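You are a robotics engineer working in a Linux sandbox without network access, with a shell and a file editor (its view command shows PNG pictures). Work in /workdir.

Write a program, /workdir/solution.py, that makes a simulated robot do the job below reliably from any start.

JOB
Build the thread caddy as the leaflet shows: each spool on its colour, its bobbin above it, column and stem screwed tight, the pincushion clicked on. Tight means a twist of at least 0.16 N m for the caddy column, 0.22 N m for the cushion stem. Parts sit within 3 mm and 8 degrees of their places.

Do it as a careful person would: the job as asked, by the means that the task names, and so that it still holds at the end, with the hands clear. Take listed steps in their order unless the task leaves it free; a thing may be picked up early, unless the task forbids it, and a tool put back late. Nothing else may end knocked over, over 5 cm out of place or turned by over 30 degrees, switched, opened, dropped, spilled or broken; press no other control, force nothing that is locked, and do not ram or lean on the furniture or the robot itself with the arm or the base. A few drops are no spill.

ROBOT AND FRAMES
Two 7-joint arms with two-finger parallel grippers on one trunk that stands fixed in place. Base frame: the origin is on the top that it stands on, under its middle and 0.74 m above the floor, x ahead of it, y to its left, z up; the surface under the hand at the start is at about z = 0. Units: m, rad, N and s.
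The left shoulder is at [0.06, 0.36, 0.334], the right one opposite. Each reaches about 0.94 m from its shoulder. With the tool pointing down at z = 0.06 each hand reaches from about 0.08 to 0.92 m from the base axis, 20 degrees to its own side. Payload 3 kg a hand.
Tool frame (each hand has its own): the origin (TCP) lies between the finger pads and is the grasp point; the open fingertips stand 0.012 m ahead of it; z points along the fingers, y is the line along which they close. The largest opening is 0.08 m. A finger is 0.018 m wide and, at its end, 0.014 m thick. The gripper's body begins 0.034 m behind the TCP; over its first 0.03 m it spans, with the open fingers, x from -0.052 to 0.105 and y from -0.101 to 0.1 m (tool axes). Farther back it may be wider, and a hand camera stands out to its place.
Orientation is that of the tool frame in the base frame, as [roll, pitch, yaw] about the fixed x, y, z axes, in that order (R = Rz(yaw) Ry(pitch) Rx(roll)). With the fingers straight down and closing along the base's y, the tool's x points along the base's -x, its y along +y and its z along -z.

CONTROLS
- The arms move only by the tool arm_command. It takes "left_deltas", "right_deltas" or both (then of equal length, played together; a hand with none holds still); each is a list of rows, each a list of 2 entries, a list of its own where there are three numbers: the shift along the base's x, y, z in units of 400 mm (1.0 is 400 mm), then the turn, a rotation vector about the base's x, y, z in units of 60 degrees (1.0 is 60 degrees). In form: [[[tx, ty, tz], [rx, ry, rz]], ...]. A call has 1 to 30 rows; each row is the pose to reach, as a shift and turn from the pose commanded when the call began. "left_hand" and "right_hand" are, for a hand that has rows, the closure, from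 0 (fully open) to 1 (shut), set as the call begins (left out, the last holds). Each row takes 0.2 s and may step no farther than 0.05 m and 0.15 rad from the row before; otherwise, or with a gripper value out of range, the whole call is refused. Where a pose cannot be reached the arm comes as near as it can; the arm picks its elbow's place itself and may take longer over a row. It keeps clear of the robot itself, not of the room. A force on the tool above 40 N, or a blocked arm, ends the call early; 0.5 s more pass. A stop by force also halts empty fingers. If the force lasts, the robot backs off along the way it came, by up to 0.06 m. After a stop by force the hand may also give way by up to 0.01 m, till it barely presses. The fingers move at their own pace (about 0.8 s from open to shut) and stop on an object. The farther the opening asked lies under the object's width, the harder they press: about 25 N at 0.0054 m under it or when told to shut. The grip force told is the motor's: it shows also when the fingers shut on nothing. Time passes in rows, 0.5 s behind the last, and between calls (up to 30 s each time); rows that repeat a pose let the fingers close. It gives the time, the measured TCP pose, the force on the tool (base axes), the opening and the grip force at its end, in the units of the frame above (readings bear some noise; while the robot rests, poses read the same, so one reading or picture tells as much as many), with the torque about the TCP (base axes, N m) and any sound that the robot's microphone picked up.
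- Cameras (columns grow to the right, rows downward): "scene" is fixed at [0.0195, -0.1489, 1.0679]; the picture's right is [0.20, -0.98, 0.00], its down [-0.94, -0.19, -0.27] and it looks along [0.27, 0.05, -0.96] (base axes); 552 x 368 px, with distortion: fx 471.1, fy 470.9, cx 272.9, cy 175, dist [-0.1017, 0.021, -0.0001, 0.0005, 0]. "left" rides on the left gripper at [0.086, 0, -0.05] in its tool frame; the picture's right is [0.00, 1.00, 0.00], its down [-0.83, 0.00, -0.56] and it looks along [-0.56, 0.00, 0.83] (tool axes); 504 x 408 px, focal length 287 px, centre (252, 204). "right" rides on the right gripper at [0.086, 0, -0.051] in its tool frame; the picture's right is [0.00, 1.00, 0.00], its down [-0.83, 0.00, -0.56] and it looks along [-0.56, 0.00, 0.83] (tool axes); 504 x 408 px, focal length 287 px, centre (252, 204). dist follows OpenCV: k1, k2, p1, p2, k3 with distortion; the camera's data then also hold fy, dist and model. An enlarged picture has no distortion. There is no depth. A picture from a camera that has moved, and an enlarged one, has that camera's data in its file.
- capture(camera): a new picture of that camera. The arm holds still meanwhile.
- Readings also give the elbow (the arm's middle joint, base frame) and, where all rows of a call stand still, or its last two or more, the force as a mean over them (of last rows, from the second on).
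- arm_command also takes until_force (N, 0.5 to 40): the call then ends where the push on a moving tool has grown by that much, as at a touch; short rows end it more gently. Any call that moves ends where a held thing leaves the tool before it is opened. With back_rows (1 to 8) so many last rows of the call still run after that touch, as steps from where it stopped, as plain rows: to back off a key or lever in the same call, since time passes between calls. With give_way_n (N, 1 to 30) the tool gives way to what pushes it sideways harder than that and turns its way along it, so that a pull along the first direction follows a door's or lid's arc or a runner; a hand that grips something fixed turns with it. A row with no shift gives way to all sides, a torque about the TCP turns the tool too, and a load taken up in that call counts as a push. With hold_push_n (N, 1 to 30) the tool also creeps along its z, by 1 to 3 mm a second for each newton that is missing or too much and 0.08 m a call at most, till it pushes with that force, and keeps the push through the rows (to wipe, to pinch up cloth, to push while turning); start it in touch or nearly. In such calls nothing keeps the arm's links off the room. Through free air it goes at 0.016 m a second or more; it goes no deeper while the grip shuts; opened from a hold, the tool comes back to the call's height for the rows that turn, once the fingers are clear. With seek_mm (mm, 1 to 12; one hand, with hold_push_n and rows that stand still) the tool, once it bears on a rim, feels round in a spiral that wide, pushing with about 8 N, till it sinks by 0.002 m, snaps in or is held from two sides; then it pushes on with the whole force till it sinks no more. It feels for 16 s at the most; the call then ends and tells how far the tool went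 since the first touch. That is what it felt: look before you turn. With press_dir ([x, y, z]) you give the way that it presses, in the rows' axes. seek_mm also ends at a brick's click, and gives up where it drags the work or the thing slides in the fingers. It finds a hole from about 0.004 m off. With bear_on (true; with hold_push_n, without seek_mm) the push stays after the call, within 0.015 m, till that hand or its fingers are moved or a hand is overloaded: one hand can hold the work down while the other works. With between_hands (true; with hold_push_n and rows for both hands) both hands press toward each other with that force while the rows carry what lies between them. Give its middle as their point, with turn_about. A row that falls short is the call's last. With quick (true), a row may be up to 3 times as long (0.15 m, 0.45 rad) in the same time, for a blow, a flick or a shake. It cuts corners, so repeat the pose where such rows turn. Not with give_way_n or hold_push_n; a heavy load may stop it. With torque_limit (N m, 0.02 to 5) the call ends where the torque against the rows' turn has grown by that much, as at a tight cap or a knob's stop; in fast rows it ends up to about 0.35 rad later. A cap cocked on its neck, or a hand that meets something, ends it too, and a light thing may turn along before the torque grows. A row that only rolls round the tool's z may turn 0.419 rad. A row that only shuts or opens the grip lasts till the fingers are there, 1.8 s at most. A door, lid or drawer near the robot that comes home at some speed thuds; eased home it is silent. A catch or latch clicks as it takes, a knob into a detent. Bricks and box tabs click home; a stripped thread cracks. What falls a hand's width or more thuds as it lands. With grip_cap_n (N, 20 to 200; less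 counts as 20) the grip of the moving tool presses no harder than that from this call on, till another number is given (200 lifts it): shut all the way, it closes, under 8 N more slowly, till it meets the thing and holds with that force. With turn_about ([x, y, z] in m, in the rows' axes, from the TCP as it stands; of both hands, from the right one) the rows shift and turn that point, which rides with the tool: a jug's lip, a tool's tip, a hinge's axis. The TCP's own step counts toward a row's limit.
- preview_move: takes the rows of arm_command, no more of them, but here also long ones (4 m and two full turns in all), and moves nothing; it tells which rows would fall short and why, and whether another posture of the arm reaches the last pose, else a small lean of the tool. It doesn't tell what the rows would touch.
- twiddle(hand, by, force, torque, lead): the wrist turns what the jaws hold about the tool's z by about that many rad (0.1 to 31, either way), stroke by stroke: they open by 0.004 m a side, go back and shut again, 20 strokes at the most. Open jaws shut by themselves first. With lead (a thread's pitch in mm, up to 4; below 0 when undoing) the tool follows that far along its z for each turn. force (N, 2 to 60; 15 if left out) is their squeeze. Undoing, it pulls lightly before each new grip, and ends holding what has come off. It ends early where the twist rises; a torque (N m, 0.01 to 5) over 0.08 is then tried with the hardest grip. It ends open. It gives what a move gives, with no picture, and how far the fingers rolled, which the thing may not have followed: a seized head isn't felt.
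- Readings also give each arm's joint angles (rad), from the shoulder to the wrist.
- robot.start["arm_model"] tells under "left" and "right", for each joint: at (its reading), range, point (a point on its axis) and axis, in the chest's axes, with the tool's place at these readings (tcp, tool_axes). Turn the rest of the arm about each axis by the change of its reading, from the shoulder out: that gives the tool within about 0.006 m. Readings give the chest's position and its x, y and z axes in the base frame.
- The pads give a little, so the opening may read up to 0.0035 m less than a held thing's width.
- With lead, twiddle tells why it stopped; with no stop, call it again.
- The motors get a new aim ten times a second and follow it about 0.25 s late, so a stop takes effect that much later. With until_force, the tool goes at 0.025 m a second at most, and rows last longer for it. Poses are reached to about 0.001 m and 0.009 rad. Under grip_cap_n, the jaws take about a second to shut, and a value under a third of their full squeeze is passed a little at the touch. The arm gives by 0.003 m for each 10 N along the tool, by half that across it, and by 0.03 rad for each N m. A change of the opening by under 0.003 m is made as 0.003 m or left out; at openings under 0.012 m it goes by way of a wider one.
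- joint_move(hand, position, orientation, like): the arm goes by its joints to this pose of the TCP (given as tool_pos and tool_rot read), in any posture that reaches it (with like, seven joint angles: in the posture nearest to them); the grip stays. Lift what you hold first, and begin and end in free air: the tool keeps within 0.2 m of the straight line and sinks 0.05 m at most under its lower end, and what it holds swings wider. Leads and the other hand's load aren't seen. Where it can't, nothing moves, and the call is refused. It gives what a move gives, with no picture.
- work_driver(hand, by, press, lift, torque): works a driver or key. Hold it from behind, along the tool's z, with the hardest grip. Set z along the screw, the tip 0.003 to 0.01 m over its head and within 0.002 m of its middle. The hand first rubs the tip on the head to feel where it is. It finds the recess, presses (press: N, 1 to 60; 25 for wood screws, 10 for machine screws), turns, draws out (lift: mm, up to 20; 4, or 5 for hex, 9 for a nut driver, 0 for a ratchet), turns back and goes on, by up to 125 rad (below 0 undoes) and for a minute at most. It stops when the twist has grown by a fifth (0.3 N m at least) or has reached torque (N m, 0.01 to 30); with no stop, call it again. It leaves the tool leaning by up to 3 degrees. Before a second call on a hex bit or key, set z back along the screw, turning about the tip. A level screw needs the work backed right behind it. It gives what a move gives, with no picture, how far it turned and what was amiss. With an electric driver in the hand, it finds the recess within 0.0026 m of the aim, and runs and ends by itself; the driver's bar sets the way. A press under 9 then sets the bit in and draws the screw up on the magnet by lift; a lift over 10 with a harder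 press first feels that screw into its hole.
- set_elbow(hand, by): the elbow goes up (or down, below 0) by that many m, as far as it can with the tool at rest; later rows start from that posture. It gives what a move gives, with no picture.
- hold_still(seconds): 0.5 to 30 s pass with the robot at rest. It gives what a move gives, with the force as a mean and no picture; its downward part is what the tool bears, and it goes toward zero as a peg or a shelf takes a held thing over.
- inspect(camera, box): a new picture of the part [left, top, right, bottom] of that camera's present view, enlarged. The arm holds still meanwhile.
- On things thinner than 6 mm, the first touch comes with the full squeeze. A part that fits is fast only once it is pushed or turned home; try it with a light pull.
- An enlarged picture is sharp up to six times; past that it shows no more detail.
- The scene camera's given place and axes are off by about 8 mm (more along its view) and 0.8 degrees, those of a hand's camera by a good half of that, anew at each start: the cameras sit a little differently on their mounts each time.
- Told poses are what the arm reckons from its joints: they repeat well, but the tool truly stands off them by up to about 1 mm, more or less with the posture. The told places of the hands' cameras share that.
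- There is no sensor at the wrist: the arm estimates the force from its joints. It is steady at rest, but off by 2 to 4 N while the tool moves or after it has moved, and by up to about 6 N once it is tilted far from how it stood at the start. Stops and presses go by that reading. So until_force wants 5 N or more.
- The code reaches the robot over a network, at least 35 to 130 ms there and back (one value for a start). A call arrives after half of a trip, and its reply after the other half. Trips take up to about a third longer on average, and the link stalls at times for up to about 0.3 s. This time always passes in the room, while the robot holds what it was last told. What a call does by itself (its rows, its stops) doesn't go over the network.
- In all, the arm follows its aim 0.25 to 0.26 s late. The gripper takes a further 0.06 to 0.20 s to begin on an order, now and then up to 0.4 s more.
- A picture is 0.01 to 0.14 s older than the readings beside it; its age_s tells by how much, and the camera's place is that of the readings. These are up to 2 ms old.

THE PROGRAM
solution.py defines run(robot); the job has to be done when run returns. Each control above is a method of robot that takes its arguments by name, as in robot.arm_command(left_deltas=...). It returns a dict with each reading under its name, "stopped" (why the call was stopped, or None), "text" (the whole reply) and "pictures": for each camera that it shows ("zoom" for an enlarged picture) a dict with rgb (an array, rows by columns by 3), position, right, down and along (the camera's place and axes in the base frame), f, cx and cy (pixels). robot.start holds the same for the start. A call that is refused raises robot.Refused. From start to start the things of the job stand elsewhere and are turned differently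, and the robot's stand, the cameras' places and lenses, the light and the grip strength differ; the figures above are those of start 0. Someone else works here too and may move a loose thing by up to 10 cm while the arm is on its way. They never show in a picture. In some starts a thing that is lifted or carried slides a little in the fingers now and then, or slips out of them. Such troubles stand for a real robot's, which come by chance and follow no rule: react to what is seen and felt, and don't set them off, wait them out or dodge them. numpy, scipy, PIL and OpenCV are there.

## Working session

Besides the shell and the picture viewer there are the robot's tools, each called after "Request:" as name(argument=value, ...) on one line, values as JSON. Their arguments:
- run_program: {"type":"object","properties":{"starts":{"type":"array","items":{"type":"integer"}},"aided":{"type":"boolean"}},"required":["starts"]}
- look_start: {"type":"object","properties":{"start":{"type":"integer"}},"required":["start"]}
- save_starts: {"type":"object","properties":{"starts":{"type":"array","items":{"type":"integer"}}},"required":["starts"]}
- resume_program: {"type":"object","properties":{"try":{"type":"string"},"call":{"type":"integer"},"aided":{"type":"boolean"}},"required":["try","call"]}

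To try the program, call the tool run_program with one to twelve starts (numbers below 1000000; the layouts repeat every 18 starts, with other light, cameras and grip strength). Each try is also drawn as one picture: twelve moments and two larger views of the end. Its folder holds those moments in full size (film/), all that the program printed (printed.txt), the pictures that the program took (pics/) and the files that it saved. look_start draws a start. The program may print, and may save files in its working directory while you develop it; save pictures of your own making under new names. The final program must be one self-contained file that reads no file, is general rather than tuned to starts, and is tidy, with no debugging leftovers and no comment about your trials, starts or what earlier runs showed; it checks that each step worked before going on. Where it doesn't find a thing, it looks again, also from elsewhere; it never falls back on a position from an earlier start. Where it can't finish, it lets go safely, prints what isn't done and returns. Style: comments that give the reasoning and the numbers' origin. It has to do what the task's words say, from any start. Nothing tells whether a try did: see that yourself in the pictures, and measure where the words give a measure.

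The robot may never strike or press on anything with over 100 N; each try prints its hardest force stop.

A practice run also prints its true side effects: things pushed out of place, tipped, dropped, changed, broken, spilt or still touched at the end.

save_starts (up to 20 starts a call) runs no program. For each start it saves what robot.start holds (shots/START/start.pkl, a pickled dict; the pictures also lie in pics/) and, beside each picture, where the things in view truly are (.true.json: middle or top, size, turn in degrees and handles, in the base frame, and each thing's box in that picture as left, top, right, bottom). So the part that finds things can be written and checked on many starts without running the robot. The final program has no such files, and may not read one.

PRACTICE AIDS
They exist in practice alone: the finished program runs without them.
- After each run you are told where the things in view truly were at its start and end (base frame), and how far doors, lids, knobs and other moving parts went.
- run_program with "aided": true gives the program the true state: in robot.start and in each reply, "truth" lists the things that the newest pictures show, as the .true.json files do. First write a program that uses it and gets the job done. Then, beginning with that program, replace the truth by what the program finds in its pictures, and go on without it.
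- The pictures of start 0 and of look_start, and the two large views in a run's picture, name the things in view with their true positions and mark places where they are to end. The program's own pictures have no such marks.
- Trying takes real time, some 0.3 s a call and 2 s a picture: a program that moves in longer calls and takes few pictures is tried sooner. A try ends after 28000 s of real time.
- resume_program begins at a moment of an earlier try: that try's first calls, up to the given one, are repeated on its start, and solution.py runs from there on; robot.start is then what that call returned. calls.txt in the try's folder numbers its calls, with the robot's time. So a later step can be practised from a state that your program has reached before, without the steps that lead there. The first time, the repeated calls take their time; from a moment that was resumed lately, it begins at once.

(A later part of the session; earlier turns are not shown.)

```bash
cd /workdir && awk '/====  tier/,/====  purple spool/' runs/015_start26/log.txt | grep -v -E "shot|^     [a-z]+ (spool|bobbin)" | cut -c1-190 | head -120
```

```text
====  tier
  PLAN tier ('tier', 'l 0.20 hd  150 p 0.00 d0', 'l 0.21 hd  143 p 0.00 d0', 'None') 2.0s
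  c416 t653 r joint  -> [219.7  93.2 168.6] gap 30.8 F[ 0.6  1.  -1.1] g0  
  c417 t655 r joint  -> [558.1 -87.7 383.8] gap 30.8 F[-1.1  0.4  0. ] g0 dq 0.18 
  c418 t657 r joint  -> [ 581.9 -512.7  593. ] gap 30.8 F[ 0.2  1.3 -0.8] g0  
  c419 t658 r joint  -> [ 245.5 -791.   713.1] gap 30.8 F[0.  0.5 0.2] g0  
  c420 t660 l arm_c {'left_hand': 0.8125} -> [247.3 790.7 712.2] gap 15.4 F[0.7 0.3 2. ] g0  
  c421 t663 l joint  -> [669.7 294.7 571.3] gap 15.4 F[1.  0.9 2.1] g0  
  c422 t665 l joint  -> [ 387.8 -225.9  185. ] gap 15.4 F[-1.3 -0.5  0.7] g0  
  LOCATE 0.90 tier [361.5 -189.5 3.5 | ax 0.0 0.0 | yaw 5.4]
  c425 t666 l arm_c  -> [ 387.2 -226.   105.8] gap 15.4 F[-0.1 -3.   1.4] g0  
  LOCATE 0.88 tier [361.4 -189.5 3.8 | ax 0.0 0.0 | yaw 5.3]
  c427 t667 l arm_c  -> [ 387.3 -226.1   98.6] gap 15.4 F[ 0.2 -3.1  0.5] g0  
  c428 t669 l arm_c {'until_force': 7} -> [ 387.3 -226.2   74.9] gap 15.4 F[ 1.9 -1.4  1.8] g0  
  FEEL left 0.1
  c429 t670 l arm_c {'left_hand': 1.0} -> [ 387.2 -226.2   74.7] gap 4.6 F[ 1.7 -1.8  1.8] g33  
  c430 t672 l arm_c  -> [ 387.4 -226.1  185.4] gap 5.1 F[ 1.9 -0.7 -1.1] g33  
  HOLD 0.75 [-40.51 -18.79 70.97 | sw -0.1 side 0.1]
  DEST None l 0.21 hd  143 p 0.00 d0
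  c432 t674 l joint  -> [356.2 -91.8 242.4] gap 5.1 F[ 2.7  0.  -0.3] g33  
  c433 t676 l joint  -> [294.4  52.2 240.5] gap 5.1 F[ 1.4 -0.7 -0.9] g33  
  HOLD 0.76 [-40.59 -18.52 70.77 | sw 0.1 side -0.1]
  LOOKOUT [-30.    51.96  25.  ]
  c436 t678 l arm_c  -> [264.  103.9 240.2] gap 5.1 F[ 1.9  0.2 -0.6] g33  
  HOLD 0.76 [-40.39 -18.41 70.52 | sw 0.1 side -0.1]
  ANCHOR 0.67 [273.9 90.0 22.4 | ax 0.0 0.0 | yaw -1.9]
  c439 t680 l arm_c  -> [294.5  50.9 240.8] gap 5.1 F[ 1.3 -0.2 -0.2] g33  
  c441 t681 l arm_c  -> [294.3  51.4 217.5] gap 5.1 F[ 2.5 -1.2 -0.6] g33  
  c442 t682 l arm_c  -> [294.9  50.5 218.6] gap 5.1 F[ 2.7 -1.  -1. ] g33  
  c443 t682 l arm_c  -> [294.9  50.6 218.5] gap 5.1 F[ 2.7 -1.  -1. ] g34  
  c444 t684 l arm_c {'until_force': 7} -> [294.5  50.5 209.5] gap 5.1 F[ 4.2 -0.1 -1.9] g33  
  FEEL left 0.5
  c445 t686 l arm_c {'until_force': 7} -> [294.6  50.9 181.2] gap 5.1 F[ 2.8 -0.1 -0.8] g33  
  FEEL left 0.2
  c446 t687 l arm_c {'left_hand': 0.8125} -> [294.6  50.8 181.1] gap 15.0 F[1.8 0.7 0.3] g0  
  c447 t688 l arm_c  -> [294.5  50.9 210.4] gap 15.0 F[ 1.1 -0.2  0.2] g0  
  SEAT 0.79 [-0.31  0.4  -0.41] [273.9 90.0 110.4 | ax 0.0 0.0 | yaw -1.6]
  c449 t689 l arm_c  -> [294.4  50.9 241.3] gap 15.0 F[ 0.9 -0.4  0.7] g0  
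====  stem
  PLAN stem ('stem', 'r 0.20 hd  180 p 0.00 d0', 'r 0.20 hd  137 p 0.00 d0', 'None') 0.7s
  c450 t692 l joint  -> [527.2 224.2 419.8] gap 15.0 F[ 2.3 -0.7  1.2] g0  
  c451 t694 l joint  -> [523.7 579.6 576.7] gap 15.0 F[ 2.  -1.4  2.8] g0  
  c452 t696 l joint  -> [245.9 790.4 713.4] gap 15.0 F[ 1.8 -0.9 -0.8] g0  
  c453 t697 r arm_c {'right_hand': 0.275} -> [ 246.8 -790.7  712.7] gap 57.6 F[-1.2  0.7 -0.9] g0  
  c454 t699 r joint  -> [ 599.2 -430.2  497.8] gap 57.6 F[-0.3 -1.2 -0.4] g0  
  c455 t701 r joint  -> [385.4 -65.1 192.1] gap 57.6 F[ 0.7  0.7 -0.2] g0  
  LOCATE 0.80 stem [385.7 -65.8 3.6 | ax 0.0 0.0 | yaw 1.7]
  c458 t703 r arm_c  -> [385.6 -65.9 114.2] gap 57.6 F[0.5 0.2 0.6] g0  
  LOCATE 0.79 stem [385.7 -66.2 3.7 | ax 0.0 0.0 | yaw 1.7]
  c460 t704 r arm_c  -> [386.1 -65.8 106.3] gap 57.6 F[0.2 0.1 0.9] g0  
  c461 t705 r arm_c  -> [385.9 -65.9 106.3] gap 57.6 F[0.1 0.1 0.8] g0  
  c462 t706 r arm_c {'until_force': 7} -> [385.6 -66.   81.5] gap 57.6 F[-0.3  1.1  0.5] g0  
  FEEL left -0.2
  c463 t708 r arm_c {'right_hand': 1.0} -> [385.6 -66.   81.6] gap 46.4 F[-0.3  1.1  0.6] g33  
  c464 t709 r arm_c  -> [385.3 -66.7 192.4] gap 46.4 F[ 0.7 -1.  -1.7] g34  
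  HOLD 0.73 [0.22 0.01 77.53 | sw -0.1 side -0.0]
  DEST None r 0.20 hd    7 p 0.00 d0
  c466 t711 r joint  -> [385.2 -67.  272.5] gap 46.4 F[-0.8  1.3 -2.4] g33  
  c467 t714 r joint  -> [340.6  16.  300.2] gap 46.4 F[-0.1 -0.5 -2. ] g33  
  c468 t717 r joint  -> [273.5  90.2 327. ] gap 46.4 F[-0.2 -1.  -1.2] g33  
  c469 t718 r joint  -> [273.5  89.9 246.5] gap 46.4 F[-0.7  0.5  0.6] g33  
  HOLD 0.68 [0.41 0.33 77.17 | sw -0.1 side -0.4]
  LOOKOUT [20.  0. 25.]
  c472 t720 r arm_c  -> [294.   89.6 246.4] gap 46.4 F[-2.5  0.5 -0.6] g33  
  HOLD 0.70 [0.46 0.29 77.19 | sw -0.1 side -0.4]
  ANCHOR 0.87 [273.4 90.8 110.2 | ax 0.0 0.0 | yaw -1.5]
  c475 t721 r arm_c  -> [273.6  90.8 246.4] gap 46.4 F[ 0.7  0.9 -0.8] g33  
  c477 t722 r arm_c  -> [274.   91.3 224.9] gap 46.4 F[-0.2  0.2 -0.1] g33  
  c478 t724 r arm_c {'until_force': 7} -> [273.6  90.7 218.5] gap 46.4 F[-1.6 -2.4  1.2] g33  stopped in row 6 (right hand): the force on the tool changed by as much as was asked; the comman
  c479 t726 r arm_c {'until_force': 7} -> [273.5  90.6 218.5] gap 46.4 F[-0.4 -0.5  0.5] g33  stopped in row 3 (right hand): the force on the tool changed by as much as was asked; the comman
  FEEL left 3.1
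  c480 t728 r arm_c {'hold_push_n': 6} -> [273.5  90.7 218.5] gap 46.4 F[-1.1 -2.2  5. ] g33  
  c481 t793 r twidd {'by': 20, 'force': 20, 'torque': 0.28, 'lead': 1.25} -> [273.6  90.2 215.7] gap 70.6 F[ 0.2  0.6 -1. ] g0  
     TEXT fingers rolled: 16.406 strokes: 6
  c482 t842 r twidd {'by': 20, 'force': 20, 'torque': 0.28, 'lead': 1.25} -> [273.7  89.8 213.1] gap 70.8 F[-1.2 -0.3 -0.3] g0  the twist at the wrist rose to the torque asked for
     TEXT fingers rolled: 8.57 strokes: 5
  c483 t843 r arm_c {'right_hand': 0.275} -> [273.7  89.8 213. ] gap 57.9 F[-1.2 -0.3 -0.2] g0  
  c484 t844 r arm_c  -> [273.5  89.7 243.1] gap 57.9 F[-1.7  0.5 -1.7] g0  
  SEAT 0.68 [ 0.49 -0.56 -0.37] [273.4 90.8 136.2 | ax 0.0 0.0 | yaw -1.5]
  c486 t845 r arm_c  -> [273.4  89.9 247.3] gap 57.9 F[-1.7  0.  -1.8] g0  
====  pink spool
  PLAN pink spool ('pink spool', 'r 0.59 hd -170 p -0.25 d0', 'r 1.13 hd   58 p -0.25 d0', 'None') 1.0s
  c487 t848 r arm_c {'right_hand': 0.5125} -> [273.4  89.9 247.1] gap 38.9 F[-1.8  0.1 -1.8] g0  
  c488 t851 r joint  -> [328.8 343.1 405.7] gap 38.9 F[ 0.3 -1.9 -1.4] g0  
  c489 t852 r joint  -> [285.  329.1 128.6] gap 38.9 F[ 0.6  0.4 -1.7] g0  
  LOCATE 0.76 pink spool [284.5 329.3 4.3 | ax -0.0 0.0 | yaw 0.9]
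  c492 t854 r arm_c  -> [284.4 329.3  79.5] gap 38.9 F[ 0.1  0.3 -0.9] g0  
  LOCATE 0.76 pink spool [284.7 329.0 4.4 | ax -0.0 0.0 | yaw 0.9]
  c494 t855 r arm_c  -> [284.4 329.1  71.9] gap 38.9 F[ 0.6 -0.8 -0.1] g0  
  c495 t856 r arm_c {'until_force': 7} -> [284.8 329.2  50. ] gap 38.9 F[0.1 0.5 0.1] g0  
  FEEL left 0.6
  c496 t858 r arm_c {'right_hand': 1.0} -> [284.8 329.2  50. ] gap 27.9 F[0.2 0.6 0.5] g34  
  c497 t859 r arm_c  -> [285.  328.7 128.8] gap 27.9 F[-0.9  0.8 -1.6] g33  
  HOLD 0.76 [-10.75 -0.56 43.79 | sw 14.1 side 0.2]
  DEST None r 1.12 hd   58 p -0.25 d0
  c499 t860 r joint  -> [285.1 328.1 167.6] gap 27.9 F[ 0.4  0.6 -2.5] g33  
  c500 t864 r joint  -> [296.4 129.9 318.5] gap 27.9 F[-0.6  1.6 -1.8] g33  
  c501 t865 r joint  -> [296.5 130.2 278.1] gap 27.9 F[ 0.1 -0.6  0.8] g33  
  HOLD 0.78 [-11.25 -0.65 43.82 | sw 14.3 side 0.2]
  LOOKOUT [17.32 10.   25.  ]
  c504 t866 r arm_c  -> [314.2 139.6 258.6] gap 27.9 F[-1.1  0.6  0.1] g33  
  HOLD 0.78 [-11.31 -0.30 43.82 | sw 14.4 side 0.2]
  ANCHOR 0.61 [274.3 90.4 109.9 | ax 0.0 0.0 | yaw -2.0]
  c507 t867 r arm_c  -> [298.3 128.5 258.6] gap 27.9 F[1.3 1.7 0.7] g33  
  c509 t868 r arm_c  -> [297.8 128.2 235.9] gap 27.9 F[-1.5  0.8  0.2] g33  
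  c510 t870 r arm_c {'until_force': 7} -> [298.5 128.5 232.1] gap 27.9 F[ 0.5 -1.4  0.6] g33  stopped in row 7 (right hand): the force on the tool changed by as much as was asked; the comman
  c511 t872 r arm_c {'until_force': 7} -> [298.7 128.3 231.7] gap 27.9 F[ 0.2 -1.1  0.6] g32  stopped in row 4 (right hand): the force on the tool changed by as much as was asked; the comman
  FEEL left 4.6
  c512 t872 r arm_c  -> [298.2 128.6 258.6] gap 27.9 F[ 0.1  0.5 -1.2] g33  
  LOOKOUT [17.32 10.   25.  ]
  c514 t873 r arm_c  -> [315.6 138.8 258.2] gap 27.9 F[-1.2  0.  -1.1] g33  
  HOLD 0.78 [-11.26 -0.28 44.23 | sw 14.4 side 0.3]
  ANCHOR 0.84 [274.3 89.3 109.4 | ax 0.0 0.0 | yaw -3.1]
  c517 t875 r arm_c  -> [298.6 127.2 258.2] gap 27.9 F[ 0.6  0.2 -1.4] g33  
  c519 t876 r arm_c  -> [298.4 126.6 236.3] gap 27.9 F[-0.4  0.3  0.6] g33  
  c520 t876 r arm_c  -> [299.  127.8 236. ] gap 27.9 F[-0.5 -0.6  0.3] g33  
  c521 t877 r arm_c  -> [299.  127.7 236. ] gap 27.9 F[-0.5 -0.6  0.3] g33  
  c522 t878 r arm_c  -> [298.7 126.8 236. ] gap 27.9 F[-0.3 -0.4  0.1] g33  
  c523 t880 r arm_c {'until_force': 7} -> [298.8 127.3 226.9] gap 27.9 F[-0.2 -0.5  2.4] g33  
  FEEL left -0.1
```

```bash
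cd /workdir && ls -la --time-style=full-iso runs/015_start*/log.txt runs/015_start*/shot000.pkl | awk '{print $7,$9}'; awk '/====  yellow spool/,/====  orange spool/' runs/015_start22/log.txt | grep -v -E "^     [a-z]+ (spool|bobbin)|^     (base|tier|stem|cushion)" | cut -c1-200 | awk '/RECOVER/{print;skip=1} /MISSING/{skip=0} !skip || /stopped|SETBACK|REFUSED/' | head -150
```

```text
15:06:01.320835925 runs/015_start18/log.txt
14:32:36.829933935 runs/015_start18/shot000.pkl
15:08:07.665764597 runs/015_start20/log.txt
14:32:30.371276126 runs/015_start20/shot000.pkl
16:11:21.529001273 runs/015_start22/log.txt
14:32:32.121008667 runs/015_start22/shot000.pkl
15:49:27.114905836 runs/015_start26/log.txt
14:32:31.824876995 runs/015_start26/shot000.pkl
====  yellow spool
  PLAN yellow spool ('yellow spool', 'l 0.83 hd -140 p 0.50 d0', 'l 1.21 hd  149 p 0.50 d0', 'None') 1.7s
  c159 t326 r joint  -> [625.9  -2.8 435.1] gap 39.2 F[-0.3 -0.8  1.4] g0  
  c160 t328 r joint  -> [ 599.6 -461.3  666.5] gap 39.2 F[ 0.2 -0.1 -0.1] g0  
  c161 t330 r joint  -> [ 243.9 -792.9  712.6] gap 39.2 F[0.8 0.1 0.3] g0  
  c162 t331 l arm_c {'left_hand': 0.5125} -> [247.2 790.5 712.3] gap 40.7 F[ 0.4 -2.1 -1.4] g0  
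  c163 t334 l joint  -> [366.2 748.4 470.8] gap 40.7 F[ 0.3 -0.7  0.8] g0  
  c164 t336 l joint  -> [289.9 592.1 168.8] gap 40.7 F[0.7 1.5 1.7] g0  
  shot 41 f 727
  LOCATE 0.78 yellow spool [290.9 592.0 4.1 | ax -0.0 0.0 | yaw -2.3]
  c167 t338 l arm_c  -> [291.1 592.   78.6] gap 40.7 F[-0.3 -0.2  1. ] g0  
  shot 42 f 472
  LOCATE 0.70 yellow spool [290.6 591.9 3.9 | ax -0.0 0.0 | yaw -2.3]
  c169 t339 l arm_c  -> [291.1 592.   71.3] gap 40.7 F[-1.  -0.1  1.9] g0  
  c170 t340 l arm_c {'until_force': 7} -> [291.  592.   49.4] gap 40.7 F[0.5 0.7 2.7] g0  
  FEEL left 0.5
  c171 t341 l arm_c {'left_hand': 1.0} -> [291.  592.   49.5] gap 28.1 F[0.7 0.6 2.8] g38  
  c172 t343 l arm_c  -> [290.4 591.2 169. ] gap 28.1 F[0.5 0.7 0.1] g38  
  shot 43 f 422
  HOLD 0.69 [17.10 0.22 40.98 | sw -25.0 side 0.0]
  DEST None l 1.33 hd  149 p 0.44 d0
  c174 t345 l joint  -> [358.1 400.3 170.4] gap 28.1 F[-1.7  1.2  2.2] g38  
  c175 t347 l joint  -> [299.5 224.3 169.4] gap 28.1 F[-2.   0.7  1.4] g38  
  shot 44 f 427
  HOLD 0.69 [16.17 0.75 41.47 | sw -24.9 side -0.1]
  LOOKOUT [ 0.  0. 25.]
  c178 t348 l arm_c  -> [300.9 225.4 159.3] gap 28.1 F[-2.7 -0.1  2.4] g38  
  shot 45 f 432
  HOLD 0.69 [21.62 0.15 39.72 | sw -28.3 side -0.1]
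  SETBACK in advance : the yellow spool has slid in the fingers
  RECOVER
  MISSING []
  c207 t392 r joint  -> [ 495.9 -437.3  509.6] gap 39.2 F[ 0.6  2.2 -0.4] g0  
  c208 t394 r joint  -> [ 433.  -677.7  601.1] gap 39.2 F[-0.2  1.2 -1.5] g0  
  c209 t395 r joint  -> [ 246.9 -791.6  713.4] gap 39.2 F[ 1.6  0.1 -0.6] g0  
  shot 54 f 418
  HOLD 0.50 [12.99 0.39 44.06 | sw -15.7 side -0.2]
  DEST None l 3.40 hd  109 p 0.27 d0
  c211 t405 l joint  -> [517.9 497.9 683. ] gap 27.7 F[ 0.5  0.7 -0.3] g38  
  c212 t407 l joint  -> [499.3 114.2 647.3] gap 27.7 F[-0.5 -1.6  0.4] g38  
  c213 t410 l joint  -> [ 225.7 -152.4  616.6] gap 27.7 F[-0.6  0.8  1.9] g38  
  c214 t412 l joint  -> [241.  -80.6 297.4] gap 27.7 F[-0.6 -0.8  1.9] g38  
  REFUSED 215 joint_move joint_move was refused: it found no way there; nothing moved
  c216 t419 l arm_c  -> [298.1 226.6 171.4] gap 27.7 F[-1.2 -2.4 -0.9] g38  
  shot 55 f 424
  HOLD 0.67 [13.68 -0.11 39.70 | sw -21.9 side -0.2]
  DEST None l 3.54 hd -171 p 0.38 d9
  SETBACK in advance : no free way for the left arm
  RECOVER
  MISSING []
  c248 t472 r joint  -> [ 495.8 -436.5  510.8] gap 39.2 F[ 0.5  0.5 -1.8] g0  
  c249 t474 r joint  -> [ 432.9 -677.3  601.5] gap 39.2 F[ 0.3  0.8 -1.4] g0  
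  c250 t475 r joint  -> [ 245.9 -791.2  713.1] gap 39.2 F[ 1.2 -0.2 -1.3] g0  
  shot 64 f 421
  HOLD 0.54 [11.03 0.27 45.54 | sw -9.6 side -0.1]
  DEST None l 4.87 hd  109 p 0.17 d0
  REFUSED 252 joint_move joint_move was refused: it found no way there; nothing moved
  c253 t490 l arm_c  -> [521.  505.5 616.3] gap 27.4 F[ 0.  -1.1  0.8] g38  
  REFUSED 254 joint_move joint_move was refused: it found no way there; nothing moved
  c255 t497 l arm_c  -> [549.8 301.2 520.9] gap 27.4 F[-0.7  0.9  1.1] g38  
  c256 t501 l arm_c  -> [488.2 190.4 562.5] gap 27.4 F[ 0.   0.1 -0.6] g38  
  c257 t503 l joint  -> [269.4  13.3 573.9] gap 27.4 F[ 1.4 -1.  -0.9] g38 dq 1.97 
  REFUSED 258 joint_move joint_move was refused: it found no way there; nothing moved
  c259 t510 l arm_c  -> [245.2  24.4 250.6] gap 27.4 F[-2.2 -1.4  1. ] g38  
  c260 t516 l arm_c  -> [302.6  80.3 250. ] gap 27.4 F[-2.3 -1.1  0.6] g38  
  c261 t519 l arm_c  -> [307.3  57.6 340.2] gap 27.4 F[-0.2 -0.6  0. ] g38  
  REFUSED 262 joint_move joint_move was refused: it found no way there; nothing moved
  c263 t526 l arm_c  -> [171.  161.4  89.2] gap 27.4 F[-2.5 -0.9  3.1] g38  
  c264 t528 l arm_c  -> [162.7 191.7  71.6] gap 27.4 F[-1.8 -0.6  4.5] g38  stopped in row 8 (left hand): the force on the tool passed its limit at 83 N (the readings are from after the stop); the com
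     TEXT stops so far: 1, the hardest at 83 N
  SETBACK in advance : the left arm did not get through
  RECOVER
  MISSING []
  c296 t582 r joint  -> [ 496.8 -435.3  509.7] gap 39.2 F[ 0.7  0.9 -0.5] g0  
     TEXT stops so far: 1, the hardest at 83 N
  c297 t583 r joint  -> [ 433.1 -676.9  600.6] gap 39.2 F[ 1.6  0.3 -0.1] g0  
     TEXT stops so far: 1, the hardest at 83 N
  c298 t586 r joint  -> [ 247.  -791.4  712.7] gap 39.2 F[ 1.7  0.5 -1.5] g0  
     TEXT stops so far: 1, the hardest at 83 N
  shot 73 f 421
  HOLD 0.55 [14.91 0.19 44.56 | sw -15.0 side -0.1]
  DEST None l 5.50 hd  150 p 0.26 d0
  REFUSED 300 joint_move joint_move was refused: it found no way there; nothing moved
  c301 t595 l arm_c  -> [387.5 688.  727.2] gap 27.4 F[-0.1 -1.   2. ] g38  
     TEXT stops so far: 1, the hardest at 83 N
  c302 t597 l joint  -> [525.2 615.2 641.6] gap 27.4 F[-1.6 -0.6  0.9] g38  
     TEXT stops so far: 1, the hardest at 83 N
  c303 t599 l joint  -> [614.  559.8 525.3] gap 27.4 F[-1.1  0.1  1.4] g38  
     TEXT stops so far: 1, the hardest at 83 N
  c304 t601 l joint  -> [651.3 509.5 476. ] gap 27.4 F[-0.6 -0.2  0.5] g38  
     TEXT stops so far: 1, the hardest at 83 N
  c305 t602 l joint  -> [639.2 491.8 557. ] gap 27.4 F[ 1.  -0.7 -0.7] g38  
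     TEXT stops so far: 1, the hardest at 83 N
  c306 t604 l joint  -> [513.  294.8 451. ] gap 27.4 F[ 0.1 -0.2  1.8] g38  
     TEXT stops so far: 1, the hardest at 83 N
  c307 t606 l joint  -> [296.  228.1 391.8] gap 27.4 F[ 0.2 -0.8  1.2] g38  
     TEXT stops so far: 1, the hardest at 83 N
  c308 t608 l joint  -> [296.4 227.9 172.2] gap 27.4 F[-0.1  0.   1.8] g38  
     TEXT stops so far: 1, the hardest at 83 N
  shot 74 f 418
  HOLD 0.63 [14.03 -0.19 45.25 | sw -16.6 side -0.1]
  LOOKOUT [ 0.  0. 25.]
  c311 t609 l arm_c  -> [297.7 226.5 162.1] gap 27.4 F[-0.4  0.2  2. ] g38  
     TEXT stops so far: 1, the hardest at 83 N
  shot 75 f 429
  HOLD 0.77 [14.36 -0.20 46.52 | sw -19.0 side -0.0]
  SETBACK in advance : the yellow spool has slid in the fingers
  RECOVER
  MISSING []
  c345 t662 r joint  -> [ 496.  -434.7  510.8] gap 39.2 F[-0.4  0.6 -0.8] g0  
     TEXT stops so far: 1, the hardest at 83 N
  c346 t663 r joint  -> [ 432.7 -676.5  600.9] gap 39.2 F[ 1.2  0.4 -1.3] g0  
     TEXT stops so far: 1, the hardest at 83 N
  c347 t665 r joint  -> [ 246.4 -790.7  712.6] gap 39.2 F[0.2 0.  0. ] g0  
     TEXT stops so far: 1, the hardest at 83 N
  shot 84 f 444
  HOLD 0.57 [5.25 -0.21 48.53 | sw -6.5 side -0.1]
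  DEST None l 7.27 hd -170 p 0.11 d0
  c349 t670 l joint  -> [390.5 693.5 724.4] gap 27.4 F[-1.4 -0.4  1.4] g38  
     TEXT stops so far: 1, the hardest at 83 N
  c350 t672 l joint  -> [533.9 631.5 625.9] gap 27.4 F[-2.6 -0.6  2.6] g38  
     TEXT stops so far: 1, the hardest at 83 N
  c351 t674 l joint  -> [623.6 585.5 495.4] gap 27.4 F[-1.7  0.9  2.8] g38  
     TEXT stops so far: 1, the hardest at 83 N
  c352 t676 l joint  -> [661.4 537.7 445.7] gap 27.4 F[-0.1 -0.4  1.7] g38  
     TEXT stops so far: 1, the hardest at 83 N
  c353 t677 l joint  -> [647.5 524.8 549. ] gap 27.4 F[ 1.9 -2.  -1.7] g38  
     TEXT stops so far: 1, the hardest at 83 N
  c354 t679 l joint  -> [519.6 312.5 457.5] gap 27.4 F[ 1.2 -1.5  1.9] g38  
     TEXT stops so far: 1, the hardest at 83 N
  c355 t681 l joint  -> [298.5 227.6 393.4] gap 27.4 F[ 0.2 -1.1  0. ] g38  
     TEXT stops so far: 1, the hardest at 83 N
  REFUSED 356 joint_move joint_move was refused: it found no way there; nothing moved
  c357 t687 l arm_c  -> [299.3 227.3 173.9] gap 27.4 F[-0.1 -0.2  0.8] g38  
     TEXT stops so far: 1, the hardest at 83 N
  shot 85 f 449
  HOLD 0.72 [10.20 -0.19 49.82 | sw -14.3 side 0.1]
  DEST None l 5.34 hd  110 p 0.25 d0
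  SETBACK in advance : no free way for the left arm
  RECOVER
  MISSING []
  c390 t746 r joint  -> [ 496.2 -435.   510.1] gap 39.2 F[-1.1  0.7 -1.5] g0  
     TEXT stops so far: 1, the hardest at 83 N
  c391 t748 r joint  -> [ 433.5 -676.   601.1] gap 39.2 F[ 0.6 -0.4  0. ] g0  
     TEXT stops so far: 1, the hardest at 83 N
  c392 t750 r joint  -> [ 247.5 -791.1  712.9] gap 39.2 F[ 0.   0.4 -1. ] g0  
     TEXT stops so far: 1, the hardest at 83 N
  shot 94 f 459
  HOLD 0.74 [10.69 0.04 50.24 | sw -14.3 side 0.1]
  DEST None l 5.86 hd -169 p 0.25 d0
```

View /workdir/runs/015_start18/film.png

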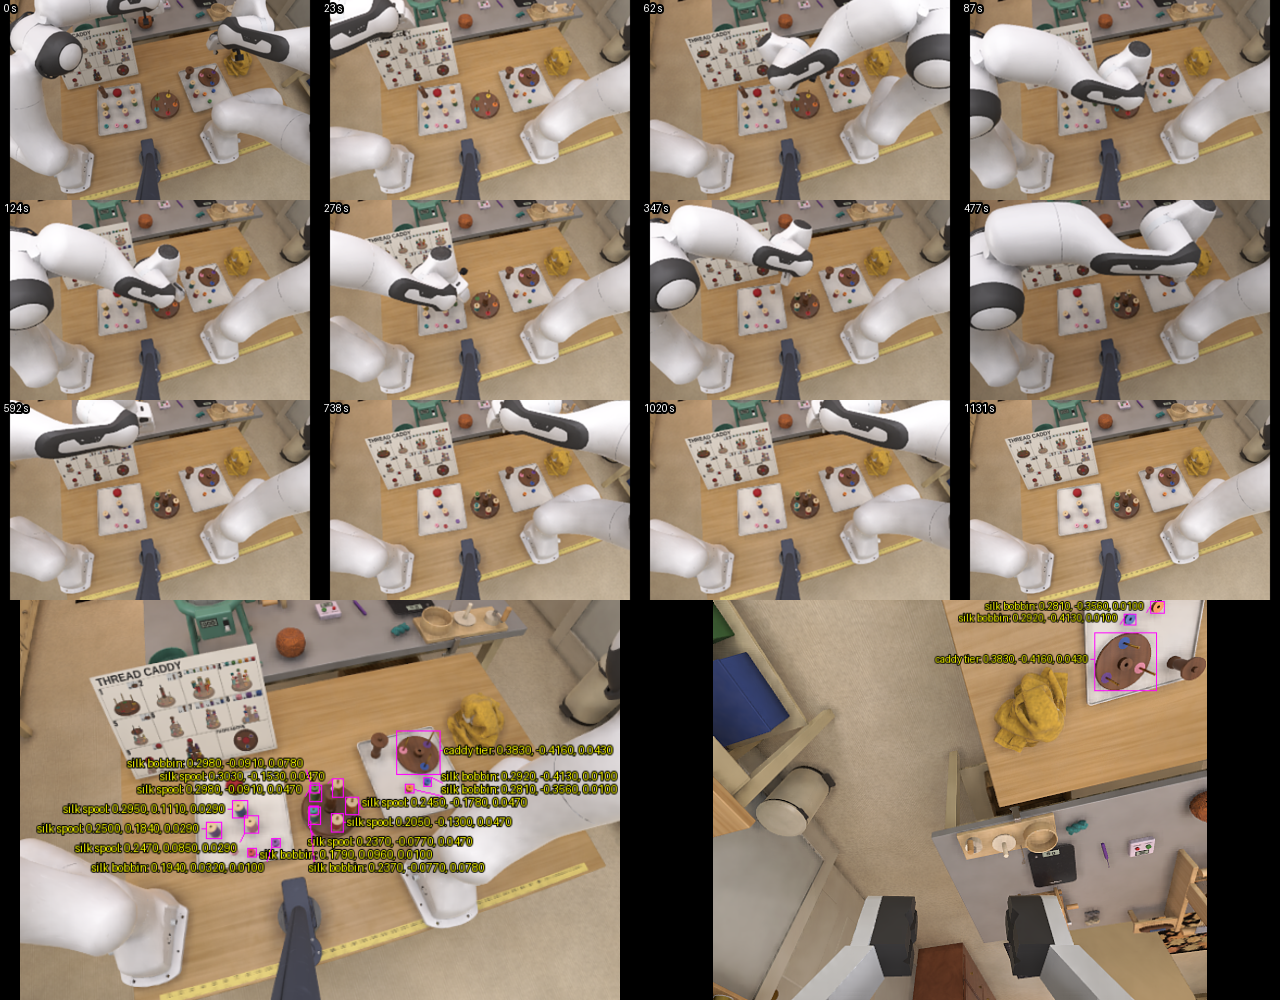

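```bash
cd /workdir && wc -l src/*.py && cat dev/mk.sh && ls dev runs
```

```text
  131 src/00_head.py
  193 src/10_shapes.py
  167 src/20_view.py
  151 src/30_find.py
  130 src/40_chain.py
  127 src/50_scene.py
  225 src/60_arm.py
  250 src/70_plan.py
   86 src/75_look.py
  276 src/80_job.py
 1736 total
#!/bin/bash
cat /workdir/src/[0-8]*.py "$@" > /workdir/solution.py
dev:
dims.py
e1.py
e2.py
e3.py
e4.py
e5.py
e6.py
e7.py
e8.py
e9.py
k0.py
meas.py
meas2.py
meas3.py
mk.sh
orc.py
pf.py
prof.py
s1.py
s10.py
s10b.py
s11.py
s12.py
s13.py
s14.py
s15.py
s16.py
s17.py
s18.py
s2.py
s3.py
s4.py
s5.py
s6.py
s7.py
s8.py
s9.py
show.py
t.py
t1.py
trace.py
v.py
xlib.py

runs:
002_start3
003_start3
004_start3
005_start3
006_start3
007_start3
008_start3
009_start0
009_start7
010_start1
010_start10
010_start11
010_start14
010_start16
010_start17
010_start2
010_start4
010_start6
010_start8
011_start3
012_start0
012_start1
012_start2
012_start3
013_start3
014_start3
015_start18
015_start20
015_start22
015_start26
```

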